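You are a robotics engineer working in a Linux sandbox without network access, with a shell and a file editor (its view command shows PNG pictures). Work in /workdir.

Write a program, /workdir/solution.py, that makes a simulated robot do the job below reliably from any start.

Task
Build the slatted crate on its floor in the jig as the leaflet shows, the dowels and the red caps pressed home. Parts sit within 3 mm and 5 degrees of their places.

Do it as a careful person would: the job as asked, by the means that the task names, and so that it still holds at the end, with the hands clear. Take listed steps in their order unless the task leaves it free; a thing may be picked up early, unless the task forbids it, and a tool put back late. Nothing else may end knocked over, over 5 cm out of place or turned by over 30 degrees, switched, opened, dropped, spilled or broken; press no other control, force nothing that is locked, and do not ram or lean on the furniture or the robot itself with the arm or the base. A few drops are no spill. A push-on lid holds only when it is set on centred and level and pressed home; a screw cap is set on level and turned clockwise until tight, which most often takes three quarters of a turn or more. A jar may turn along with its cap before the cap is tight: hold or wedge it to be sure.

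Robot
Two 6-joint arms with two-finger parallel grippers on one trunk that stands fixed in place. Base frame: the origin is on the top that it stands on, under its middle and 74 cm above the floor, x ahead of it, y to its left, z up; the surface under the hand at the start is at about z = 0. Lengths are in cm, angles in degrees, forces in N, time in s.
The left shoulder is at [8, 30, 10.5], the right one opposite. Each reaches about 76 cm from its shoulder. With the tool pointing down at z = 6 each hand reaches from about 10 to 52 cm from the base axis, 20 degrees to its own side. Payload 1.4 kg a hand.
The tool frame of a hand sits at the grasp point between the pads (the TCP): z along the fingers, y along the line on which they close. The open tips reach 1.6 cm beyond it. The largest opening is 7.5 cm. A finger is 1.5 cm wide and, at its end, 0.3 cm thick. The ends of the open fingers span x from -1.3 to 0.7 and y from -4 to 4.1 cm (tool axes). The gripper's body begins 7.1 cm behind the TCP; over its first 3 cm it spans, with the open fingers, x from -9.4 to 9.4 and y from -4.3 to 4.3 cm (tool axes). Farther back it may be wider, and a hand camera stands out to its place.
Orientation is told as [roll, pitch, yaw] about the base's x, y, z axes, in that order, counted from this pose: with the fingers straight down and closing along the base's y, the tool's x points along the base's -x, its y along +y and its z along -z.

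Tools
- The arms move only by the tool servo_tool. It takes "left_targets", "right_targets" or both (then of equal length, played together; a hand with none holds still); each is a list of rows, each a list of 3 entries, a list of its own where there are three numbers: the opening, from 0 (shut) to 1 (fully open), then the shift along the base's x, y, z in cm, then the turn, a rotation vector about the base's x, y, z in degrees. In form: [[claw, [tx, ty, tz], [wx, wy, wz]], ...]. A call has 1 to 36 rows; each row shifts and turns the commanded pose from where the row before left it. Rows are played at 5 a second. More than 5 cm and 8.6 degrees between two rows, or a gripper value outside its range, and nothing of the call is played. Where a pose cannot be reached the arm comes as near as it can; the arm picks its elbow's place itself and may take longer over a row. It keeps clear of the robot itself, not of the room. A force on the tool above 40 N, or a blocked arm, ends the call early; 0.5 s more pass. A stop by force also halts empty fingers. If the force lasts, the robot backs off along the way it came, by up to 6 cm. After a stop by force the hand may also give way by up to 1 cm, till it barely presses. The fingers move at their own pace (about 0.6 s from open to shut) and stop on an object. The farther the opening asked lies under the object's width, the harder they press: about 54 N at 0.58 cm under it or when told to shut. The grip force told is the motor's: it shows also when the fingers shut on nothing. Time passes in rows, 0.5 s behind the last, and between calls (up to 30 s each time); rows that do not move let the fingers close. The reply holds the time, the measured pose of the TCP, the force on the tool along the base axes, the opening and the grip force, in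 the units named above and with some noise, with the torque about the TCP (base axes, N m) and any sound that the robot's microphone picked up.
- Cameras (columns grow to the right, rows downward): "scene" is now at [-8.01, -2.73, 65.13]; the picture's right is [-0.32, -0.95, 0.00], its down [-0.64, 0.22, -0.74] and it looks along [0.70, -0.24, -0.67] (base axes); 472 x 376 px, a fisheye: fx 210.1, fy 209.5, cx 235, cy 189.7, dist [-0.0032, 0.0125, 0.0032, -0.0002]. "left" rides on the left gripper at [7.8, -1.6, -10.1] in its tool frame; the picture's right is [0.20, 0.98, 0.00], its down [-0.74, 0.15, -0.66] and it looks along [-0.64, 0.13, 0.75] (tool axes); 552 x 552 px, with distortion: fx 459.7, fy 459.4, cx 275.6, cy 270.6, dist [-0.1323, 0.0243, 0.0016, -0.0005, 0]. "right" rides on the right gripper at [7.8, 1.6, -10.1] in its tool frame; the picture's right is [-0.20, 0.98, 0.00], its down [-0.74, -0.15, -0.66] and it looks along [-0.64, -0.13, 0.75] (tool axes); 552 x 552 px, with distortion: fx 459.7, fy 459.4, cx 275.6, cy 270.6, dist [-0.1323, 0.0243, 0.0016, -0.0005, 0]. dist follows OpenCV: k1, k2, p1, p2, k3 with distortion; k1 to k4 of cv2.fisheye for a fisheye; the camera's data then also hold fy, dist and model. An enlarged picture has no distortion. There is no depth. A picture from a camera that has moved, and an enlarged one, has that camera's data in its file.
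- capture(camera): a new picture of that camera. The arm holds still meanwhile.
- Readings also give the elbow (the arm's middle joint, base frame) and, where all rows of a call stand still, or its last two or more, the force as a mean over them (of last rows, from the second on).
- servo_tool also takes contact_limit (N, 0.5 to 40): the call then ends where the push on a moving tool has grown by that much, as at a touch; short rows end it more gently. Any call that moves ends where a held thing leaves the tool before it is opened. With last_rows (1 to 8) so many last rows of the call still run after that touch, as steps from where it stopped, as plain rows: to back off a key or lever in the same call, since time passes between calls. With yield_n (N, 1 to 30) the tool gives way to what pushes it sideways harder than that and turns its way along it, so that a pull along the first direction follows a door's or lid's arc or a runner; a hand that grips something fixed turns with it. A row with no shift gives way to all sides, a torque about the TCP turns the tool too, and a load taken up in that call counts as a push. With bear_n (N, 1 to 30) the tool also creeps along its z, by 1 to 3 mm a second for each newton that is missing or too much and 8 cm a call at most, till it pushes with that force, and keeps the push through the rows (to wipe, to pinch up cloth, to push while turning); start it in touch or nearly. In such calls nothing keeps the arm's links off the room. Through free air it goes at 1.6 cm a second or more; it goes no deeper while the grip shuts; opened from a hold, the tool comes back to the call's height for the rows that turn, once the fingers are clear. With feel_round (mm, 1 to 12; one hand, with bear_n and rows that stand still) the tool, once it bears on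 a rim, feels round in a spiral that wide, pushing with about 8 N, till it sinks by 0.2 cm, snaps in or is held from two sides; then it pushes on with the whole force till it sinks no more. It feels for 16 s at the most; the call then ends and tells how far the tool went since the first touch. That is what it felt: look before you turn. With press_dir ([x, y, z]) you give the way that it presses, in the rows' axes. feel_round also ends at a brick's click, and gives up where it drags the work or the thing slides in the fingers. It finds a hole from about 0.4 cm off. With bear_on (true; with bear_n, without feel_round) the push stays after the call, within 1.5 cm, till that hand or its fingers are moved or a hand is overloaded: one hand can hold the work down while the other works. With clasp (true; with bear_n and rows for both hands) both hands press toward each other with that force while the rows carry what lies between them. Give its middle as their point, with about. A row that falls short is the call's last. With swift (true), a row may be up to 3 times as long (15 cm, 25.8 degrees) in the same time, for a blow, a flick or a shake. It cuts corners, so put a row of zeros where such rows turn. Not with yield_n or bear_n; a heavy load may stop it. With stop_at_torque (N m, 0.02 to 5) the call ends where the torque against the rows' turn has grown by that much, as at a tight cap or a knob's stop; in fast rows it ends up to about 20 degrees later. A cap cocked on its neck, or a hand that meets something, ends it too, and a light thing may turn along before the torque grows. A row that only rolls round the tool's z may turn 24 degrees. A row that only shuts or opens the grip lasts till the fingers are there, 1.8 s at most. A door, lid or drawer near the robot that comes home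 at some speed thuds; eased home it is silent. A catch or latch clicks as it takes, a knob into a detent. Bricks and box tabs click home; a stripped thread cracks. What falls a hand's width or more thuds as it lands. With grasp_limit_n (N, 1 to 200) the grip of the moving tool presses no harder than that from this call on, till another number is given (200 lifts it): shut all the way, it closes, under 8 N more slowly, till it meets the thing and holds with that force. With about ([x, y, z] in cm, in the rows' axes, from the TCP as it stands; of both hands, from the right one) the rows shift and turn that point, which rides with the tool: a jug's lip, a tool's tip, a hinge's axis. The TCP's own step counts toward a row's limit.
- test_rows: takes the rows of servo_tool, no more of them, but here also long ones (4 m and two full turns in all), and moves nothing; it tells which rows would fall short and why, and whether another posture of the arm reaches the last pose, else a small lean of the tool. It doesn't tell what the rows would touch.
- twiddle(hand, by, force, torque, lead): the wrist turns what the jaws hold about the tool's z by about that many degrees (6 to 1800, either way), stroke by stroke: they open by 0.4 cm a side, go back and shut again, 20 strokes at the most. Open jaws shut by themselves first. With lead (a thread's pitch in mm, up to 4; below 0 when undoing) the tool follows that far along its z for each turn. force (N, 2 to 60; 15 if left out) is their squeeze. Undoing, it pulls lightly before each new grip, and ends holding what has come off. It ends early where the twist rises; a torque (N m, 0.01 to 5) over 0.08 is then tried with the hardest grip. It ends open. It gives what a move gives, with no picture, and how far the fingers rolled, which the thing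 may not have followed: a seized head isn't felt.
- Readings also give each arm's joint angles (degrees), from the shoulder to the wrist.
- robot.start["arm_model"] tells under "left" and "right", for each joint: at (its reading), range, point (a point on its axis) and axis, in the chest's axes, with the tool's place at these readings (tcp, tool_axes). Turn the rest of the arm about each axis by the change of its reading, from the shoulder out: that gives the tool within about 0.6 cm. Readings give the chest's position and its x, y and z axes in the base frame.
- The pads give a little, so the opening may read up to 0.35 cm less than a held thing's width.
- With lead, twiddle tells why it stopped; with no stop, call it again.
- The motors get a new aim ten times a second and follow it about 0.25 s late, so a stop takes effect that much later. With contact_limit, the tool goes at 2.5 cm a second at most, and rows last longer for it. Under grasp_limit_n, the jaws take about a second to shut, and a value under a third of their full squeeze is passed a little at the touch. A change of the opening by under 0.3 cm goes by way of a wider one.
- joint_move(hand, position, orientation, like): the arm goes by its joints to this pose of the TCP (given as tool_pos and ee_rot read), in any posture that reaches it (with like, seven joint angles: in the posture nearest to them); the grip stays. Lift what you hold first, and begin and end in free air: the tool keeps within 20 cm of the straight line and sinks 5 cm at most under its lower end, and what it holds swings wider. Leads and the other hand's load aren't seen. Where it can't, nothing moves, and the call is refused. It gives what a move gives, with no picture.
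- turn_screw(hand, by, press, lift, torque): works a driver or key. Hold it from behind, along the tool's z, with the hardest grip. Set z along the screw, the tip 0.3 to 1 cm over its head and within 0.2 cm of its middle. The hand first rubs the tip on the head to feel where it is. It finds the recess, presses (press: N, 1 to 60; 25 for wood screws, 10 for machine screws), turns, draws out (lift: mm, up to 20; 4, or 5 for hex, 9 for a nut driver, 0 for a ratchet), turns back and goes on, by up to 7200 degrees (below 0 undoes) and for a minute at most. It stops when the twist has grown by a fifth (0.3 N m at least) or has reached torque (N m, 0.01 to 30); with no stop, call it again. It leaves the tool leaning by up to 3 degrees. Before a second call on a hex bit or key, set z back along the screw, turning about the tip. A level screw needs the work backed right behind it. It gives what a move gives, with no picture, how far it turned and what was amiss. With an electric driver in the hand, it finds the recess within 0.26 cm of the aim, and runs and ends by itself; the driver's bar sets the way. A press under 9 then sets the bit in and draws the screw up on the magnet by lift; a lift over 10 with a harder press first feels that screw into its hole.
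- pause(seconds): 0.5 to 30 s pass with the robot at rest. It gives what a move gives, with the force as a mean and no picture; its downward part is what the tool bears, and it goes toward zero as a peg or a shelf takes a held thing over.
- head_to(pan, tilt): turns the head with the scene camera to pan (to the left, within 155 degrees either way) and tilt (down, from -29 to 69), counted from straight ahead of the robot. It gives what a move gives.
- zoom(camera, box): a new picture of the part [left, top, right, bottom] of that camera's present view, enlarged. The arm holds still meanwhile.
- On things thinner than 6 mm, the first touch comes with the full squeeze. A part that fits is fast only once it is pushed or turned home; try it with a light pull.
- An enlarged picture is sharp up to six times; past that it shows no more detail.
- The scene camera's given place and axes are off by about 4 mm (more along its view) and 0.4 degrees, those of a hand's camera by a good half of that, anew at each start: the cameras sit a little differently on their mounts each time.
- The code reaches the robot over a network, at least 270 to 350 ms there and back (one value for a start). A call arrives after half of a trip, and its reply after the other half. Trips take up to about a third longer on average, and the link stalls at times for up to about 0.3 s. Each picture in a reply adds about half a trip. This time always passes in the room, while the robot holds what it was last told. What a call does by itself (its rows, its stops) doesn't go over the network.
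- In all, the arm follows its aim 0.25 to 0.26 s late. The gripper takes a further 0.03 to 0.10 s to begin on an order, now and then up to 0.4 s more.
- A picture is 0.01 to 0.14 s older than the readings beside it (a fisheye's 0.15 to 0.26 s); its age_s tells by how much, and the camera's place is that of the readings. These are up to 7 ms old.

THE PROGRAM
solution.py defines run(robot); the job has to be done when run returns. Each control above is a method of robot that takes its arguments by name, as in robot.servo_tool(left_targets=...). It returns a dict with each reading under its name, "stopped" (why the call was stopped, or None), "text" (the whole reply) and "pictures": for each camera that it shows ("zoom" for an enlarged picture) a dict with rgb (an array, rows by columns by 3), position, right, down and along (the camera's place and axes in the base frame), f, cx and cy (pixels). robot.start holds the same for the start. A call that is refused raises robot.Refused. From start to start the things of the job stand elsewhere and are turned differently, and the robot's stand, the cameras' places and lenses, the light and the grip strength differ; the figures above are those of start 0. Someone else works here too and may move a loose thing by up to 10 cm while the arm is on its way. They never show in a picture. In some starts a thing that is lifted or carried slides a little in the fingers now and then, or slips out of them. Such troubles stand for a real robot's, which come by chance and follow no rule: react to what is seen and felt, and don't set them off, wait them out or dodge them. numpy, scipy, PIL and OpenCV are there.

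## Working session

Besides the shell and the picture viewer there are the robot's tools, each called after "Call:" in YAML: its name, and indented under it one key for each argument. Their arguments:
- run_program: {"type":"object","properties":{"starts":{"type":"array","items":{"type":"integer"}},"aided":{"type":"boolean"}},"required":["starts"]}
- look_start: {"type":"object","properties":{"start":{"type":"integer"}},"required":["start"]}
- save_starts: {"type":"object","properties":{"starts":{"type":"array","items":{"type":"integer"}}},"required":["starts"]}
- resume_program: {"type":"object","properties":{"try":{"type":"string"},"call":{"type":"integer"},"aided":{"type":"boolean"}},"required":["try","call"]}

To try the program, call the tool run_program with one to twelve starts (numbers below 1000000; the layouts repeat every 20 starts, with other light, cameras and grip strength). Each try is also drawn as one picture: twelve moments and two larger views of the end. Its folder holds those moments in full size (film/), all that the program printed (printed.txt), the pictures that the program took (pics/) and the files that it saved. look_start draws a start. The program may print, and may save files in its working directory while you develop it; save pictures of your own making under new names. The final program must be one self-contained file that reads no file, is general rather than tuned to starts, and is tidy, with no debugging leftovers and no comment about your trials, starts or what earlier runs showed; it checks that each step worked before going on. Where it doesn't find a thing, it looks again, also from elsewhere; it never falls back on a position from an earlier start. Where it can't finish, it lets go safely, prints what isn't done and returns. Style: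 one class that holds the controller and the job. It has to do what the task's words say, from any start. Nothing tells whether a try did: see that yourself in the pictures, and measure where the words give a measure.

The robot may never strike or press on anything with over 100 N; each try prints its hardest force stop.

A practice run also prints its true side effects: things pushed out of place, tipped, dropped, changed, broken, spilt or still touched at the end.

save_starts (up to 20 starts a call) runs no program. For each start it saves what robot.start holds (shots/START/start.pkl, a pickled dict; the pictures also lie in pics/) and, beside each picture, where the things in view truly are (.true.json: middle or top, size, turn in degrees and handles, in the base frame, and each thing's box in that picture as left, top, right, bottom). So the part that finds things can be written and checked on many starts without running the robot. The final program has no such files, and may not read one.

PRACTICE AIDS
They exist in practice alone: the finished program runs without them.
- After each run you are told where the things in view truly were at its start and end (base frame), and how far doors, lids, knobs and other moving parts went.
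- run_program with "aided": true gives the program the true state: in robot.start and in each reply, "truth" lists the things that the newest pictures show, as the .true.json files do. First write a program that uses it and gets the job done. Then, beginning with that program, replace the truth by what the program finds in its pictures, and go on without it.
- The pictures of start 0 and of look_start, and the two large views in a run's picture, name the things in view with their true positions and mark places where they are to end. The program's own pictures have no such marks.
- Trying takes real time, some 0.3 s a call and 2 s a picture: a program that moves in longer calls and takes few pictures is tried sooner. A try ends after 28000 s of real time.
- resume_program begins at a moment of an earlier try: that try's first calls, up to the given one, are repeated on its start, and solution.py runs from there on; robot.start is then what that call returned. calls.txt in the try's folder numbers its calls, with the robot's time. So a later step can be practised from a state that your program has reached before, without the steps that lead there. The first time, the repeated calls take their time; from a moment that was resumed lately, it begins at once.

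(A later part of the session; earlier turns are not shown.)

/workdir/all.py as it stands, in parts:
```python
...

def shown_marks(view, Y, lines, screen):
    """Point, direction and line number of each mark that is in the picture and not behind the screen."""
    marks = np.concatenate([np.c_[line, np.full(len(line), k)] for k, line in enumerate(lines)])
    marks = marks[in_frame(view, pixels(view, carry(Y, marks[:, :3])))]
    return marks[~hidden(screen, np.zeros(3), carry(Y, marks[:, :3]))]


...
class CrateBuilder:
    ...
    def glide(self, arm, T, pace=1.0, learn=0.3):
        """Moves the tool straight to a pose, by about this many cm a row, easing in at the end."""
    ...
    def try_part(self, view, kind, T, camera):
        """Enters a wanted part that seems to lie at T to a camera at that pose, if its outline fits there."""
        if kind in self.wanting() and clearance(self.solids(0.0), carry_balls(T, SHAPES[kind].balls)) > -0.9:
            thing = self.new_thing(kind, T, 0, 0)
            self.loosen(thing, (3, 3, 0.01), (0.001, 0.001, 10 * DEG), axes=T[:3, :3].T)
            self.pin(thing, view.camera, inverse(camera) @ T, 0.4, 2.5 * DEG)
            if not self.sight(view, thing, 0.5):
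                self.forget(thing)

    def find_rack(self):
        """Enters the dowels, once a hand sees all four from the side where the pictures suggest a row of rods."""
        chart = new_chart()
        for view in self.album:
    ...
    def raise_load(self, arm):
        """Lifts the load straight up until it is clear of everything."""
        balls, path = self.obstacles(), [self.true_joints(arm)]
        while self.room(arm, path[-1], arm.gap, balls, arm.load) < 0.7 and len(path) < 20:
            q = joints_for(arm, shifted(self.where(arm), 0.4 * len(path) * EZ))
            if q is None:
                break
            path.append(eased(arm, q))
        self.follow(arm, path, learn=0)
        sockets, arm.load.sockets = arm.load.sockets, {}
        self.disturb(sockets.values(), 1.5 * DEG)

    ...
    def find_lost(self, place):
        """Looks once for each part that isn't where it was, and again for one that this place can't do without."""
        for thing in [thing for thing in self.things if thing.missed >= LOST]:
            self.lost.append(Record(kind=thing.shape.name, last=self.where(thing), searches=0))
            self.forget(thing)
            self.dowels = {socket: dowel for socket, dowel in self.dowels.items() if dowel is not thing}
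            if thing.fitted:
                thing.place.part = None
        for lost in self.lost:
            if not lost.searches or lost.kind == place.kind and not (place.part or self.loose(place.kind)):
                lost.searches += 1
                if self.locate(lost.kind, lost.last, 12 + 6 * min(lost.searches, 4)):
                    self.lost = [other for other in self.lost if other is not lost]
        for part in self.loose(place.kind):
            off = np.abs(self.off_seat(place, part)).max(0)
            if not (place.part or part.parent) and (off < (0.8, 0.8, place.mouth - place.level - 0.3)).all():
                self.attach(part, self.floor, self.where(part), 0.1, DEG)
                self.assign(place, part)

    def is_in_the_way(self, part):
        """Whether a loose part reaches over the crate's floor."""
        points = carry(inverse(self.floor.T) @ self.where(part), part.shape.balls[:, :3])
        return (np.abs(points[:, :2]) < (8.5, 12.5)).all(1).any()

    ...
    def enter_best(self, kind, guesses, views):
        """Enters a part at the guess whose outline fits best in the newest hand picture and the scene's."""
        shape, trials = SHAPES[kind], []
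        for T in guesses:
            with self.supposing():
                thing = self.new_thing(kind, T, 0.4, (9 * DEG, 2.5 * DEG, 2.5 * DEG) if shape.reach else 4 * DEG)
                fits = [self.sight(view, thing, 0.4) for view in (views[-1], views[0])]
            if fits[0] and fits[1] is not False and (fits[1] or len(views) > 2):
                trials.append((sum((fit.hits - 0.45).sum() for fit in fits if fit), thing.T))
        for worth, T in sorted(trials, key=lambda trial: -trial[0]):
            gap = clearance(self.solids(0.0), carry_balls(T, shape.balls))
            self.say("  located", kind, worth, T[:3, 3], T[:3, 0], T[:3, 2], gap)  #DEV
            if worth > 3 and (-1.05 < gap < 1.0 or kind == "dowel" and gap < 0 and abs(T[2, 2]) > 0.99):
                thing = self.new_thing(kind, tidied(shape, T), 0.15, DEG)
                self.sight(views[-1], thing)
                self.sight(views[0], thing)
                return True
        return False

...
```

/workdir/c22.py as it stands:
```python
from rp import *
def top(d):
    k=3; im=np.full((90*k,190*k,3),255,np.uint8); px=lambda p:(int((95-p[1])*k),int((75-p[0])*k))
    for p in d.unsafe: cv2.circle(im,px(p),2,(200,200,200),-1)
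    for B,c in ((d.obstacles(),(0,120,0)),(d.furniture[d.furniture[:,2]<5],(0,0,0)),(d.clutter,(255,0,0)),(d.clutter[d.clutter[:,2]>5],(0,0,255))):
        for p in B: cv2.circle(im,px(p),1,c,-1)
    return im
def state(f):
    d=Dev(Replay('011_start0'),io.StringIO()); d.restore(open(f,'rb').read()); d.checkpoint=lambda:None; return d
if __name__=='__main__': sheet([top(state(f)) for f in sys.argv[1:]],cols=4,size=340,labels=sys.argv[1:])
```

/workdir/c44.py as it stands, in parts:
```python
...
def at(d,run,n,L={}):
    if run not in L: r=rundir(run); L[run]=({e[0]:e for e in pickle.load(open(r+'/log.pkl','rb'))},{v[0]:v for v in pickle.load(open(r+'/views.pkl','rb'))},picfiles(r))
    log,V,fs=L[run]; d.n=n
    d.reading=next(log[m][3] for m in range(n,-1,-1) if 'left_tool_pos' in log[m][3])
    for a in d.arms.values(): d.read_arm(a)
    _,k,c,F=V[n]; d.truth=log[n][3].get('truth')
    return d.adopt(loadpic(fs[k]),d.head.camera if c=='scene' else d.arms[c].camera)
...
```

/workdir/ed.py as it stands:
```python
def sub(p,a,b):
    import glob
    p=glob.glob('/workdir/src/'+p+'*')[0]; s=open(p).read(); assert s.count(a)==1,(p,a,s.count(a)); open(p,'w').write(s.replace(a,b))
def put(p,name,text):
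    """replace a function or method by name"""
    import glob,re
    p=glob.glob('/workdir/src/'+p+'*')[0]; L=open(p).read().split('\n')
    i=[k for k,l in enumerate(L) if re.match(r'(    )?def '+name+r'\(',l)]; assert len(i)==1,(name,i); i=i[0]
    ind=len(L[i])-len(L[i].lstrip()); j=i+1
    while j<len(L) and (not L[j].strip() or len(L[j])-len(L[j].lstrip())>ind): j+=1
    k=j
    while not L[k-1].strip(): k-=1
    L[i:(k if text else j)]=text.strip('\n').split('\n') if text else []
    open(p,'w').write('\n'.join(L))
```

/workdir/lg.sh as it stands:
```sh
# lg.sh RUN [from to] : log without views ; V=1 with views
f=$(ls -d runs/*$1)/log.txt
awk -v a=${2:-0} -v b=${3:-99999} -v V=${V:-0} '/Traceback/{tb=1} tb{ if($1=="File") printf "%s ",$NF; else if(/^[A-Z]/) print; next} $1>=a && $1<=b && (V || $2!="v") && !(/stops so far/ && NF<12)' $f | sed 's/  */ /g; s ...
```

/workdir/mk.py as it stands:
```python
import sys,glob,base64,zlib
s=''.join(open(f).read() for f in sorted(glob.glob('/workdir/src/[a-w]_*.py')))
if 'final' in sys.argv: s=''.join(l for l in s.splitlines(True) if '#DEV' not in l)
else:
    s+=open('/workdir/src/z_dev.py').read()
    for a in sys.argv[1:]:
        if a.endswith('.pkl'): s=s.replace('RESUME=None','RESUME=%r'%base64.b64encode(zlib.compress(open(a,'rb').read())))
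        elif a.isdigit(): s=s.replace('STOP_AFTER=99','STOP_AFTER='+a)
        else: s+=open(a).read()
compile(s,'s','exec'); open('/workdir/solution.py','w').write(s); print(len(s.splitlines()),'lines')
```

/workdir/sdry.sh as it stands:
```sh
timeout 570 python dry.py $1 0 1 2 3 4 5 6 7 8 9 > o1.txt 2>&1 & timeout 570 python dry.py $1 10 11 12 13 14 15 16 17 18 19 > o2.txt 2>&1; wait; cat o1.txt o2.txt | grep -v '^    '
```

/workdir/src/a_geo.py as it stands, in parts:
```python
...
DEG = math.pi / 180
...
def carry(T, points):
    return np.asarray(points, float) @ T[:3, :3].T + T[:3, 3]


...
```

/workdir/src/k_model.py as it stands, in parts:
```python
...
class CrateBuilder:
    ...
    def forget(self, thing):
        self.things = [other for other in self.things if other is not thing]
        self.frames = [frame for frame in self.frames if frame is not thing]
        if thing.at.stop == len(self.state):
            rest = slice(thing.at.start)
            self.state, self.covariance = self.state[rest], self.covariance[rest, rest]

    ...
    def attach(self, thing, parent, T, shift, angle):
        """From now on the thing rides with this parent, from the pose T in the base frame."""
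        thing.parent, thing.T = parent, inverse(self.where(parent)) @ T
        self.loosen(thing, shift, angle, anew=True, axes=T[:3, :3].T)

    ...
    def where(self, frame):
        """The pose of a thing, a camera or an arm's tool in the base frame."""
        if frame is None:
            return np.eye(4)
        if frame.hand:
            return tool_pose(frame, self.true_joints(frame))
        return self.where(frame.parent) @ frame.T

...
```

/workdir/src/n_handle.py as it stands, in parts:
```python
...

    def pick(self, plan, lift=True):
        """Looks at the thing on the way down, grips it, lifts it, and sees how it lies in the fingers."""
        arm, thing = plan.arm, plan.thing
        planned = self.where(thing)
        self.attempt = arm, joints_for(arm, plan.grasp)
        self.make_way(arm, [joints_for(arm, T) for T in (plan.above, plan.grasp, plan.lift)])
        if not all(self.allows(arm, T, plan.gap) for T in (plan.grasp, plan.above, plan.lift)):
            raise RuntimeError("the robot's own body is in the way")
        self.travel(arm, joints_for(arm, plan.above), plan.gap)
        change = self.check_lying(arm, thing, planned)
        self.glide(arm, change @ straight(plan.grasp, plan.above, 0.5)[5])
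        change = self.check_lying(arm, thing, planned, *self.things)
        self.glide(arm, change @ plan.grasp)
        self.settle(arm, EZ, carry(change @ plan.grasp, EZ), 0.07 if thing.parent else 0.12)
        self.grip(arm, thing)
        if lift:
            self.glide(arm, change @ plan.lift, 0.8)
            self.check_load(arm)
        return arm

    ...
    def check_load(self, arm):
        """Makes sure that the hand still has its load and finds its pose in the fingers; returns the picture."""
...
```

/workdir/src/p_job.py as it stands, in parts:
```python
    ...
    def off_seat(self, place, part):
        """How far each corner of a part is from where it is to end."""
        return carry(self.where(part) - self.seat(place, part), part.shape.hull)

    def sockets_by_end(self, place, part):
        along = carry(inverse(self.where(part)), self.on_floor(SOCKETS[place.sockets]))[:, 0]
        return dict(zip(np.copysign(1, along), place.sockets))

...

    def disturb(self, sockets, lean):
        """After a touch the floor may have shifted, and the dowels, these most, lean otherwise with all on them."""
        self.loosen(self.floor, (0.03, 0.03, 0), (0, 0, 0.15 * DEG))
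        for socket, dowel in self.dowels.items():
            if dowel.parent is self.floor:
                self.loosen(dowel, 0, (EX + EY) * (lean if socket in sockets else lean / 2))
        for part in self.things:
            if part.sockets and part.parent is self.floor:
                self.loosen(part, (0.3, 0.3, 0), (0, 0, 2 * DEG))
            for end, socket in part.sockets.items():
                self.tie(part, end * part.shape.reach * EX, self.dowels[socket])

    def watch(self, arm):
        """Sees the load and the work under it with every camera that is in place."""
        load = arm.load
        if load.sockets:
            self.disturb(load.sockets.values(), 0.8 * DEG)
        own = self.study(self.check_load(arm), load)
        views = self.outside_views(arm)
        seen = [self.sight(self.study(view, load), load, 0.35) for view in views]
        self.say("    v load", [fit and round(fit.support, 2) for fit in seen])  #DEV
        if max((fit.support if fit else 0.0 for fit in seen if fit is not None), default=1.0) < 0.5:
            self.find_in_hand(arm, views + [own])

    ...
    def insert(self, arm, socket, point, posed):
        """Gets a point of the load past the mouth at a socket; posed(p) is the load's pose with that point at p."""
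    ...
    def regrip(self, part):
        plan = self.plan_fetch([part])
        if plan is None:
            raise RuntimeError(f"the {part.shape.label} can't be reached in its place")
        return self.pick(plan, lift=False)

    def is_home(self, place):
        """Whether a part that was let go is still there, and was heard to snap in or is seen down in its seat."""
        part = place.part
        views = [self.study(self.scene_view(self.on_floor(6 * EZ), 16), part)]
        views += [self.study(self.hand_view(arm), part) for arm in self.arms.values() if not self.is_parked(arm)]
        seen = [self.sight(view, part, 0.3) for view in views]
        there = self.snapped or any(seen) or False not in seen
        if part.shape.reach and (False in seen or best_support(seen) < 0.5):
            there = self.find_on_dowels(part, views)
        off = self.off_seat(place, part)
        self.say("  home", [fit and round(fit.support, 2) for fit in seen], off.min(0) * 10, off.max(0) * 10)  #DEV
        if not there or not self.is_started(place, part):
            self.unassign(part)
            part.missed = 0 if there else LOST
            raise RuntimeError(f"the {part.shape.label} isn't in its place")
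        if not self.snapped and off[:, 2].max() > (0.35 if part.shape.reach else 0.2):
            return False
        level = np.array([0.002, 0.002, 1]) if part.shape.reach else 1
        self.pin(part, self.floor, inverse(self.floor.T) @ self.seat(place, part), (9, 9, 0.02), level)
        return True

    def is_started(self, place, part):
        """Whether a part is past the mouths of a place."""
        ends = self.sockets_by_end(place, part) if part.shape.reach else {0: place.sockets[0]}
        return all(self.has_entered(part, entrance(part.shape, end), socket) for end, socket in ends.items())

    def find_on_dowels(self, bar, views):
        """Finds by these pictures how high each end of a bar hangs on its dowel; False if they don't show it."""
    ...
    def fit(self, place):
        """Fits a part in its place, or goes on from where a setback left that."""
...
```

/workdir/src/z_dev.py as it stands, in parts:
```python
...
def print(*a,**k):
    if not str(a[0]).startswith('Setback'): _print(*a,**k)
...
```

```bash
cd /workdir; python - <<'E'
from ed import *
put('p_','is_started','')
sub('p_','''    def sockets_by_end(self, place, part):''','''    def is_started(self, place, part):
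        """Whether a part is past the mouths of a place."""
        return (np.abs(self.off_seat(place, part)).max(0) < (0.8, 0.8, place.mouth - place.level - 0.2)).all()

    def sockets_by_end(self, place, part):''')
sub('p_','''    def disturb(self, sockets, lean):''','''    def unassign(self, part):
        self.attach(part, None, self.where(part), 0.1, DEG)
        self.dowels = {socket: dowel for socket, dowel in self.dowels.items() if dowel is not part}
        part.place.part, part.fitted, part.sockets = None, False, {}

    def disturb(self, sockets, lean):''')
sub('p_','if not there or not self.is_started(place, part):','if not (self.snapped or there and self.is_started(place, part)):')
sub('p_','there = self.snapped or any(seen)','there = any(seen)')
sub('p_','if max((fit.support if fit else 0.0 for fit in seen if fit is not None), default=1.0) < 0.5:','if best_support(seen) < 0.5:')
sub('c_','''def shown_marks(view''','''def best_support(sightings):
    """How well the best of some pictures shows a thing; fully if none can tell."""
    return max((fit.support if fit else 0.0 for fit in sightings if fit is not None), default=1.0)


def shown_marks(view''')
sub('o_','''            self.forget(thing)
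            self.dowels = {socket: dowel for socket, dowel in self.dowels.items() if dowel is not thing}
            if thing.fitted:
                thing.place.part = None
''','''            if thing.fitted:
                self.unassign(thing)
            self.forget(thing)
''')
sub('o_','''            off = np.abs(self.off_seat(place, part)).max(0)
            if not (place.part or part.parent) and (off < (0.8, 0.8, place.mouth - place.level - 0.3)).all():
''','''            if not (place.part or part.parent) and self.is_started(place, part):
''')
sub('o_','and len(path) < 20:','and len(path) < 32:')
sub('n_','''        if lift:
            self.glide(arm, change @ plan.lift, 0.8)
            self.check_load(arm)
''','''        if not thing.fitted:
            if self.is_in_the_way(thing):
                self.raise_load(arm)
            else:
                self.glide(arm, change @ plan.lift, 0.8)
            self.check_load(arm)
''')
sub('n_','''    def pick(self, plan, lift=True):
        """Looks at the thing on the way down, grips it, lifts it, and sees how it lies in the fingers."""''','''    def pick(self, plan):
        """Looks at the thing on the way down and grips it; lifts a loose one and sees how it lies in the fingers."""''')
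sub('p_','return self.pick(plan, lift=False)','return self.pick(plan)')
sub('o_','''            if worth > 3 and (-1.05''','''            sunk = carry(T, shape.hull)[:, 2].min() < -0.33
            if worth > 3 and not sunk and (-1.05''')
E
python mk.py; grep -h " located " runs/02*/log.txt | sed 's/  */ /g' | cut -c1-120 | awk '$3=="cap"||$3=="dowel"' | head -30; cat > /tmp/t5.py <<'E'
import sys; sys.path.insert(0,'/workdir')
from c44 import *
np.set_printoptions(precision=1,suppress=True,linewidth=200)
run='027_start501'
for st,ns in ((964,[960,961,962]),(966,[967,968]),(982,[983,984]),(1034,[1032,1033,1034]),(911,[909,910,911])):
    d=state(f'runs/{run}/state{st}.pkl'); d.out=sys.stdout
    V=[at(d,run,n) for n in ns]
    parts=[d.todo[0].part] if d.todo[0].part else sorted([t for t in d.things if t.fitted and t.shape.reach and t is not d.floor],key=lambda t:-t.place.level)[:3]
    for p in parts:
        t=time.time(); r=d.find_on_dowels(p,V); off=d.off_seat(p.place,p); print(st,p.shape.name,r,off.min(0),off.max(0),d.is_started(p.place,p),round(time.time()-t))
E
python /tmp/t5.py | sed 's/np.float64//g' | cut -c1-200
```

```text
2838 lines
1054 located cap 16.142432714044055 [15.6 33.3 -0.2] [1. 0. 0.] [-0. -0. 1.] 0.3282311514660813
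170 located dowel 46.15273234362683 [45.5 27.9 9.3] [-0.6 0.3 -0.7] [ 0.6 -0.3 -0.7] 1.2145435980846675
175 located dowel 15.522325363905274 [29.6 22. 3.7] [ 0.2 -0.2 -1. ] [-0.6 0.7 -0.3] -0.7032875119120092
1040 located cap 16.660950769296342 [48.2 -9.5 -0.1] [ 1. -0. 0.] [-0. -0. 1.] 0.4889652313614483
1053 located cap 16.843914382582742 [48.2 -9.5 -0.1] [1. 0.2 0. ] [-0. -0. 1.] 0.44203593685003173
117 located cap 29.12534386935766 [11.8 20.7 1.6] [ 1. -0. -0.] [-0. 0. -1.] 0.08845861300223479
146 located cap 29.271028593267992 [11.8 20.9 0. ] [ 1. -0. -0.] [ 0. -0. 1.] 0.5969548751036692
179 located cap 29.00460921428787 [13.1 22.5 1.6] [ 1. -0. -0.] [-0. 0. -1.] 0.056073549108902276
916 located cap 33.59790745489677 [ 23.2 -46.6 0.1] [ 1. 0. -0.] [0. 0. 1.] 0.6515180988472076
116 located cap 28.211208708510203 [ 5. -17.8 0.1] [1. 0. 0.] [-0. -0. 1.] 0.6228018647997824
191 located cap 34.09732677079349 [ 4.8 -17.7 0.1] [1. 0. 0.] [-0. -0. 1.] 0.6459651233702385
153 located cap 18.470348717533184 [16.1 34.6 -0.1] [1. 0. 0.] [-0. 0. 1.] 0.4589262050926787
184 located cap 18.434653758077946 [16. 34.6 -0.2] [ 1. -0.1 0. ] [-0. -0. 1.] 0.4228917380230159
118 located cap 28.259376675006692 [12.7 24.3 0.1] [ 1. -0. -0.] [ 0. -0. 1.] 0.6635673690626304
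152 located cap 27.701000504915864 [12.8 24.4 0.1] [ 1. -0. -0.] [ 0. -0. 1.] 0.6616952628689126
185 located cap 27.593971191444428 [12.8 24.5 0.1] [ 1. -0. -0.] [0. 0. 1.] 0.6340538463608643
218 located cap 27.622616964269945 [12.8 24.5 0.1] [ 1. -0. -0.] [ 0. -0. 1.] 0.6433613265683897
251 located cap 27.65028985550796 [12.8 24.6 0.1] [ 1. 0. -0.] [ 0. -0. 1.] 0.6554437807794786
281 located cap 27.99173069200514 [12.8 24.7 0. ] [ 1. -0. 0.] [-0. -0. 1.] 0.6172933832607264
362 located cap 27.445693774252394 [12.7 24.9 0. ] [ 1. -0. -0.] [ 0. -0. 1.] 0.6173939025587818
962   likeliest [(((2.8), (2.0999999999999996)), 57), (((2.8), (1.4)), 56), (((2.0999999999999996), (2.0999999999999996)), 53), (((2.0999999999999996), (1.4)), 53), (((2.0999999999999996), (0.7)), 53)
964 long True [-0.1  0.1  1.1] [-0.   0.2  2.2] True 7
968   likeliest [(((4.8999999999999995), (2.0999999999999996)), 28), (((4.8999999999999995), (2.8)), 27), (((4.8999999999999995), (1.4)), 27), (((4.199999999999999), (2.0999999999999996)), 26), (((4.1
966 long True [-0.1  0.2  1.1] [-0.   0.8  5. ] False 3
984   likeliest [(((4.8999999999999995), (0.7)), 55), (((4.199999999999999), (0.7)), 52), (((4.199999999999999), (0.0)), 51), (((3.5), (0.7)), 51), (((3.5), (0.0)), 49)]
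982 long True [-0.4  0.2  0.4] [0.4 0.9 4.8] False 4
1034   likeliest [(((0.0), (0.7)), 70), (((0.7), (1.4)), 68), (((0.0), (0.0)), 54), (((0.0), (1.4)), 32), (((0.7), (0.0)), 27)]
1034 handle True [-0.2 -0.   0. ] [0.1 0.7 1. ] True 3
1034   likeliest [(((0.0), (0.0)), 45), (((0.7), (0.0)), 37), (((0.0), (0.7)), 37), (((0.7), (0.7)), 37), (((0.7), (1.4)), 36)]
1034 long True [-0.1  0.   0. ] [0.3 0.1 0.1] True 6
1034   likeliest [(((4.199999999999999), (0.7)), 36), (((4.8999999999999995), (0.7)), 34), (((4.199999999999999), (0.0)), 33), (((4.199999999999999), (1.4)), 32), (((4.8999999999999995), (1.4)), 32)]
1034 long True [-0.5  0.1  0.1] [0.1 0.9 4.8] False 4
911   likeliest [(((0.0), (0.0)), 68), (((1.4), (0.0)), 57), (((0.7), (0.0)), 57), (((0.7), (0.7)), 56), (((0.0), (0.7)), 56)]
911 long True [ 0.  -0.  -0.1] [ 0.1 -0.   0. ] True 6
911   likeliest [(((0.0), (0.0)), 52), (((1.4), (0.7)), 48), (((0.7), (0.7)), 47), (((0.7), (0.0)), 46), (((0.0), (0.7)), 45)]
911 short True [ 0.1 -0.  -0. ] [ 0.1  0.1 -0. ] True 5
911   likeliest [(((0.0), (0.0)), 29), (((0.0), (0.7)), 23), (((0.7), (0.7)), 22), (((0.7), (0.0)), 22), (((0.7), (1.4)), 22)]
911 short True [-0.1 -0.  -0.1] [-0.  0.  0.] True 3
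```

```bash
cd /workdir; python mk.py 14 runs/027_start501/state966.pkl; (sh sdry.sh > /tmp/sdry.txt 2>&1 &)
```

```text
2838 lines
```

Call:
resume_program:
  try: "027_start501"
  call: 966
  aided: true

```text
start 501: the program ran to its end; ended at 2051 s after 73 calls; force stops 2, the hardest at 47 N; side effects: cr floor was pushed out of place; picture: runs/028_start501/film.png
truly, at the start (base frame, cm): long drilled slat middle [13.0, 50.6, 0.8], turned -134.0 degrees; long drilled slat middle [38.3, 40.0, 0.8], turned -91.0 degrees; short drilled slat middle [9.2, -6.5, 0.8], turned 85.0 degrees; short drilled slat middle [55.6, 1.6, 0.8], turned 92.0 degrees; green slat middle [28.4, 40.1, 0.8], turned -86.0 degrees; green slat middle [45.2, 42.0, 0.8], turned -88.0 degrees; short drilled slat middle [48.8, -7.5, 0.8], turned 74.0 degrees; short drilled slat middle [24.3, -16.8, 0.8], turned -130.0 degrees; long drilled slat middle [50.4, 41.9, 0.8], turned -90.0 degrees; long drilled slat middle [33.3, 40.0, 0.8], turned -90.0 degrees; crate handle middle [38.8, -16.1, 2.3], turned 70.0 degrees; crate handle middle [58.6, -31.1, 2.3], turned 14.0 degrees; corner dowel middle [23.8, -31.0, 6.8], turned -90.0 degrees; corner dowel middle [28.8, -30.9, 6.8], turned -91.0 degrees; corner dowel middle [33.8, -31.0, 6.8], turned -81.0 degrees; corner dowel middle [38.8, -31.0, 6.8], turned -90.0 degrees
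truly, at the end (base frame, cm): long drilled slat middle [16.0, 8.9, 9.7], turned -139.0 degrees; long drilled slat middle [22.7, 5.5, 4.5], turned 84.0 degrees; short drilled slat middle [29.5, 14.7, 6.1], turned 174.0 degrees; short drilled slat middle [29.5, 14.7, 9.3], turned 173.0 degrees; green slat middle [34.6, 4.1, 7.7], turned 85.0 degrees; green slat middle [22.7, 5.5, 7.7], turned 85.0 degrees; short drilled slat middle [27.8, -5.2, 9.3], turned -7.0 degrees; short drilled slat middle [27.7, -5.2, 6.1], turned 174.0 degrees; long drilled slat middle [34.6, 4.0, 10.9], turned 86.0 degrees; long drilled slat middle [34.5, 4.2, 4.5], turned 84.0 degrees; crate handle middle [38.8, -16.1, 2.3], turned 70.0 degrees; crate handle middle [58.6, -31.1, 2.3], turned 14.0 degrees; corner dowel middle [35.4, 14.0, 9.5], turned -39.0 degrees; corner dowel middle [23.5, 15.4, 8.3], turned -37.0 degrees; corner dowel middle [21.8, -4.5, 8.3], turned -43.0 degrees; corner dowel middle [33.7, -5.9, 8.3], turned -60.0 degrees
Stopped because the left arm stopped (stopped in row 7 (left hand): the force on the tool passed its limit at 40 N (the readings are from after the stop); the commanded pose is now the measured one). Not done: long slat, handle, handle, cap, cap, cap, cap.
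done calls 73 pics 28 real 701 cpu 62 left 7
```

```bash
cd /workdir; sh lg.sh 028_start501 | grep -v "would fall" | sed 's/np.float64//g' | head -60; cut -c1-200 /tmp/sdry.txt | tr -d '?'
```

```text
0 fit [('long', [2, 3], 6.4)] === t 1719.7 real 0
2 likeliest [(((4.8999999999999995), (1.4)), 29), (((4.8999999999999995), (2.0999999999999996)), 28), (((4.8999999999999995), (2.8)), 28), (
2 home [False, None] [-1.1 2.3 10.9] [0.2 7.9 49.4]
2 SETBACK the long slat isn't in its place @ fit is_home
3 fit [('long', [2, 3], 6.4)] === t 1727.1 real 68
3 pick left long [29.2 10.4 13. ] cost 1.1 gap 4.4 at [0.2 -0. 1.2] pitch/roll [19. -1.3] q [38. 2. 99. 67. 75. -50.]
6 SETBACK the long slat isn't where it was @ fit deliver fetch pick check_lying
6 fit [('long', [2, 3], 6.4)] === t 1734.3 real 107
6 locate long [29.2 10.4 13. ]
10 located long 10.376228909317083 [25.3 5.7 2.1] [-0.2 1. -0.1] [0.9 0.2 0.4] -0.8608669310482737
10 located long 0.39267838715273573 [26.1 6. 3.2] [-0.2 1. -0.1] [1. 0.2 0.2] -0.6368733757413905
24 located long 3.899996525281135 [21.4 6.4 5.5] [0.2 0.9 0.5] [0.8 -0.4 0.5] -1.6132137185531321
24 SETBACK no long slat was within reach @ fit deliver fetch
24 fit [('long', [2, 3], 6.4)] === t 1820.1 real 221
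24 locate long [29.2 10.4 13. ]
29 located long 11.820576430306108 [24.6 4.7 2.9] [0.2 -1. 0.2] [0.8 0.3 0.5] -0.15764525001199214
29 located long 11.271299832661462 [24.6 4.7 2.9] [0.2 -1. 0.2] [-0.9 -0.3 -0.4] -0.024307642307017874
29 located long 5.932355809169742 [24.6 4.7 3. ] [0.2 -1. 0.2] [0.7 0.3 0.6] -0.02243504045033906
41 SETBACK no long slat was within reach @ fit deliver fetch
41 fit [('long', [2, 3], 6.4)] === t 1895.9 real 474
41 locate long [29.2 10.4 13. ]
50 located long 4.222218996098773 [27.4 -2.4 2.4] [1. -0.3 -0. ] [-0.3 -1. -0.1] -0.7124685133389299
50 locate cap [18.5 10.6 0. ]
55 located cap 25.152358662341662 [18.3 10.7 -0. ] [1. -0. 0.] [-0. 0. 1.] 0.529013559176839
55 locate cap [19.7 -2.1 0. ]
59 located cap 23.03664034502042 [15.1 -1. 0. ] [1. -0. 0.] [-0. -0. 1.] 0.0488043315371014
59 pick right long [27.3 -2.4 2.5] cost 8.9 gap 4.4 at [-2.5 -1. -0.1] pitch/roll [3.6 11.2] q [59. 7. 119. 45. 83. -105.]
61 SETBACK the long slat has moved @ fit deliver fetch pick check_lying
61 fit [('long', [2, 3], 6.4)] === t 2003.1 real 617
61 pick right long [27.1 -3.4 2.6] cost 9.2 gap 4.4 at [-2.3 -1.2 -0.2] pitch/roll [9.4 19.1] q [53. 0. 127. 40. 73. -111.]
63 SETBACK the long slat has moved @ fit deliver fetch pick check_lying
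63 fit [('long', [2, 3], 6.4)] === t 2006.8 real 632
63 pick right long [26.7 -5.1 3.3] cost 5.4 gap 3.5999999999999996 at [0.3 -0.9 -0. ] pitch/roll [-15. -4.1] q [36. 25. 98. 64. 75. 50.]
67 ! ['stops so far: 1, the hardest at 47 N', 'stopped in row 5 (right hand): the force on the tool passed its limit at 47 N (the readings are from after the stop); the commanded pose is now the measu
67 SETBACK the right arm stopped (stopped in row 5 (right hand): the force on the tool passed its limit at 47 N (the readings are from after the stop); the commanded pose is now the measured one) @ fi
67 fit [('long', [2, 3], 6.4)] === t 2019.6 real 662
67 pick left long [26.2 -4.8 3.1] cost 5.7 gap 3.5999999999999996 at [-0.1 -0.8 0. ] pitch/roll [0.8 -5.3] q [57. 43. 66. 75. 93. 42.]
70 ! ['stops so far: 2, the hardest at 47 N', 'stopped in row 7 (left hand): the force on the tool passed its limit at 40 N (the readings are from after the stop); the commanded pose is now the measur
70 SETBACK the left arm stopped (stopped in row 7 (left hand): the force on the tool passed its limit at 40 N (the readings are from after the stop); the commanded pose is now the measured one) @ fit 
/st_0 ok t 1256 calls 345 pics 324 cpu 15  Rd1/20 Rd0/10 Rd0/10 Rd0/10 Rl2 Ll2 Rs2 Rs1 Rg2 Lg3 Rs2 Rs2 Rl3 Ll3 Rh2 Rh1 Rc3/25 Rc2/20 Rc0/10 Rc2/15 Rc0/10
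/st_1 ok t 1385 calls 380 pics 338 cpu 21  RAKE[ Ll6>] Ld3/53 Ld0/10 Rd2/40! Ld0/10 Rd1/20 Rd0/10 Ll3 Ll1 Ls0 Rs2 Lg3 Lg1 Ls4 Rs2 Ll3 Ll1 Lh6 Rh2 Lc0/15
/st_2 ok t 1245 calls 344 pics 319 cpu 12  Rd0/10 Rd0/10 Rd0/10 Rd0/10 Rl2 Rl2 Rs1 Rs0 Rg2 Rg3 Rs2 Rs3 Rl3 Rl4 Rh2 Rh4 Rc1/15 Rc0/10 Rc1/10 Rc0/10
/st_3 ok t 1411 calls 378 pics 331 cpu 21  RAKE[ Ll11>] Rd2/35 Ld0/10 Rd1/20 Rd0/10 Rd0/10 Ll3 Ll2 Ls1 Rs1 Rg2 Lg2 Rs4! Rs1 Ll3 Ll2 Rh4! Rh2 Lc1/20 Rc1/15 Rc4/
/st_4 ok t 1488 calls 401 pics 341 cpu 19  RAKE[ Ll12>] Ld1/20 Ld2/20 Ld2/25 Ld0/10 Rd2/25! Ld0/10 Ll3r2 Ll3 Ls0 Ls1 Lg3r2 RAKE[ Ll14>] Lg3 Ls0 Ls8 Ll3r2 Ll3 Lh0 Lh1 Lc0/10 Lc1/10
/st_5 ok t 1262 calls 344 pics 318 cpu 13  Rd0/10 Rd0/10 Rd0/10 Rd0/10 Rl1 Rl1 Rs1 Rs0 Rg2 Rg3 Rs1 Rs0 Rl2 Rl3 Rh1 Rh6 Rc1/15 Rc0/10 Rc1/10 Rc0/10
/st_6 ok t 1362 calls 384 pics 343 cpu 24  RAKE[ Ll5>] Ld2/34 Ld0/10 Ld2/40 Ld0/10 Rd2/40 Ld0/10 Rd1/20! Ll2r2 Ll1 Ls0 Ls1 Lg3r2 Lg1 Ls1 Ls8> Ls1 Ll3r2 Ll2 Lh0 Rh4 Lc0/10 Lc1/15
/st_7 ok t 1343 calls 367 pics 333 cpu 16  Ld2/35 Ld0/10 Ld2/40 Ld0/10 Rd2/35 Ld0/10 Rd1/20 Ll2 Ll1 Ls0 Ls1 Lg2 Lg1 Ls0 Ls2 Ll2 Ll1 Lh4 Rh5r2 Lc0/10 Lc1/15 Lc0/10
/st_8 ok t 1394 calls 385 pics 345 cpu 29  RAKE[ Ll6>] RAKE[ Ll5>] Ld1/14 Ld1/14 Ld2/24 Ld0/10 Ld2/29 Ld0/10 Ll4r2 Ll3 Ls0 Ls0 Lg4r2 Lg3 Ls1 Ls4 Ll4r2 Ll6 Lh0 Lh3 Lc0/10 Lc0/10
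/st_9 ok t 1404 calls 381 pics 336 cpu 21  RAKE[ Ll6>] Ld0/10 Ld1/14 Ld1/19 Ld2/29 Ld0/10 Ll3r2 Ll2 Ls0 Ls1 Lg3r2 Lg4 Ls1 Rs2> Ls0 Ll3r2 Ll6 Lh1 Lh2 Lc0/10 Lc0/10
st_10 ok t 1248 calls 343 pics 319 cpu 11  Rd0/10 Rd0/10 Rd0/10 Rd0/10 Rl2r2 Rl1 Rs1 Rs0 Rg3r2 Rg3 Rs1 Rs2 Rl3 Rl5 Rh1 Rh1 Rc1/15 Rc0/10 Rc1/10 Rc1/10
st_11 ok t 1271 calls 343 pics 315 cpu 15  Rd2/35 Ld0/10 Rd1/20 Rd0/10 Rd0/10 Rl3 Ll1 Ls3 Rs0 Lg3 Lg1 Rs4! Rs1 Ll3 Ll1 Rh3! Rh3 Lc1/15 Rc1/10 Lc1/10 Rc
st_12 ok t 1405 calls 384 pics 344 cpu 30  RAKE[ Ll5>] RAKE[ Rl5>] Rd2/25 Ld1/15 Rd0/10 Rd0/10 Rd0/10 Rl2 Ll2 Rs2 Rs1 Rg3 Lg2 Rs2 Rs1 Rl4 Ll3 Rh2 Rh2 Lc3/30 Lc2/20 Rc1/15 Lc2/20 
st_13 ok t 1262 calls 344 pics 319 cpu 12  Ld0/10 Ld1/15 Ld1/20 Ld2/25 Ll3r2 Ll2 Ls0 Ls0 Lg3r2 Lg2 Ls1 Ls1 Ll3r2 Ll5 Lh2 Lh8 Lc0/10 Lc0/10 Lc0/10 Lc1/10
st_14 ok t 1353 calls 377 pics 341 cpu 17  RAKE[ Ll7>] Ld2/35 Ld0/10 Ld2/40 Ld0/10 Rd2/40 Ld0/10 Rd1/20 Ll3r2 Ll2 Ls0 Ls2 Lg3r2 Lg2 Ls3 Rs4 Ll3r2 Ll2 Lh1 Lh3 Lc0/10 Lc1/1
st_15 ok t 1250 calls 347 pics 320 cpu 14  Rd0/10 Rd0/10 Rd0/10 Rd1/15 Rl4r2 Rl2 Rs1 Rs0 Rg4r2 Rg3 Rs3 Rs4> Rs0 Rl4 Ll4! Rh1 Rh3 Rc1/20 Rc0/15 Rc1/10 Rc1/10
st_16 ok t 1240 calls 334 pics 319 cpu 15  Ld0/10 Ld0/9 Ld0/9 Ld1/14 Ll4r2 Ll2 Ls1 Ls0 Lg4r2 Lg3 Ls1 Ls2 Ll4 Ll5 Lh1 Lh10 Lc1/20 Lc1/15 Lc2/15 Lc1/15
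st_17 ok t 1249 calls 343 pics 324 cpu 15  Ld1/15 Ld1/15 Ld1/20 Ld2/30 Ld0/10 Ll5r4 Ll3r2 Ls0 Ls0 Lg5r4 Lg4r2 Ls1 Ls3 Ll5r4 Ll12 Lh1 Lh2 Lc1/15 Lc1/15 Lc0/10 Lc1/10
st_18 ok t 1315 calls 348 pics 323 cpu 18  Rd3/36 Ld0/10 Rd1/21 Rd0/11 Rd0/11 Ll4 Ll2 Ls2 Rs1 Lg4 Lg3 Rs4 Rs3 Ll4 Ll2 Rh4 Rh4 Lc1/20 Rc1/15 Lc1/10 Rc1/15
st_19 ok t 1353 calls 370 pics 332 cpu 21  RAKE[ Ll9>] Ld0/9 Ld1/14 Ld1/19 Ld2/24 Ll3 Ll2 Ls0 Ls0 Lg3 Lg2 Ls3 Rs2> Ls0 Ll4 Ll6 Lh0 Lh2 Lc0/10 Lc0/10 Lc0/10 Lc1/10
```

```bash
cd /workdir; ls; wc -l src/*; ls runs 2>/dev/null | tail; ls -d */ 
```

```text
a1.py
a2.py
a3.py
a4.py
a5.py
a6.py
all.py
b1.py
b2.py
b3.py
b4.py
b5.py
b6.py
c1.py
c10.py
c11.py
c12.py
c13.py
c14.py
c15.py
c16.py
c17.py
c18.py
c19.py
c2.py
c20.py
c21.py
c22.py
c23.py
c24.py
c25.py
c26.py
c27.py
c3.pkl
c3.py
c30.py
c31.py
c32.py
c33.py
c34.py
c35.py
c36.py
c37.py
c38.py
c39.py
c4.py
c40.py
c41.py
c42.py
c43.py
c44.py
c5.py
c50.py
c51.py
c52.py
c53.py
c54.py
c55.py
c56.py
c57.py
c58.py
c59.py
c6.py
c60.py
c61.py
c62.py
c63.py
c64.py
c65.py
c66.py
c7.py
c8.py
c9.py
cal.pkl
cal1.py
cal2.pkl
cal3_006_start1.pkl
cal3_006_start41.pkl
cam.py
dev.py
dry.py
e.py
e1.py
e10.py
e2.py
e3.py
e4.py
e5.py
ed.py
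keep_018.py
kin.py
lg.sh
lib.py
lib2.py
log.pkl
mk.py
moves.pkl
mv.py
o1.txt
o2.txt
p1.py
p2.py
pics
rp.py
runs
s19.sh
sdry.sh
shots
solution.py
src
src_018
src_021
src_023
src_027
start0
t1.py
tools.py
v
views.pkl
vv.py
   358 src/a_geo.py
   138 src/b_parts.py
   163 src/c_vis.py
   289 src/d_map.py
   151 src/e_grips.py
   296 src/k_model.py
   208 src/l_move.py
   275 src/m_look.py
   355 src/n_handle.py
   150 src/o_mend.py
   364 src/p_job.py
    91 src/z_dev.py
  2838 total
027_start503
027_start504
027_start506
027_start507
027_start509
027_start510
027_start512
027_start516
027_start519
028_start501
pics/
runs/
shots/
src/
src_018/
src_021/
src_023/
src_027/
start0/
v/
```

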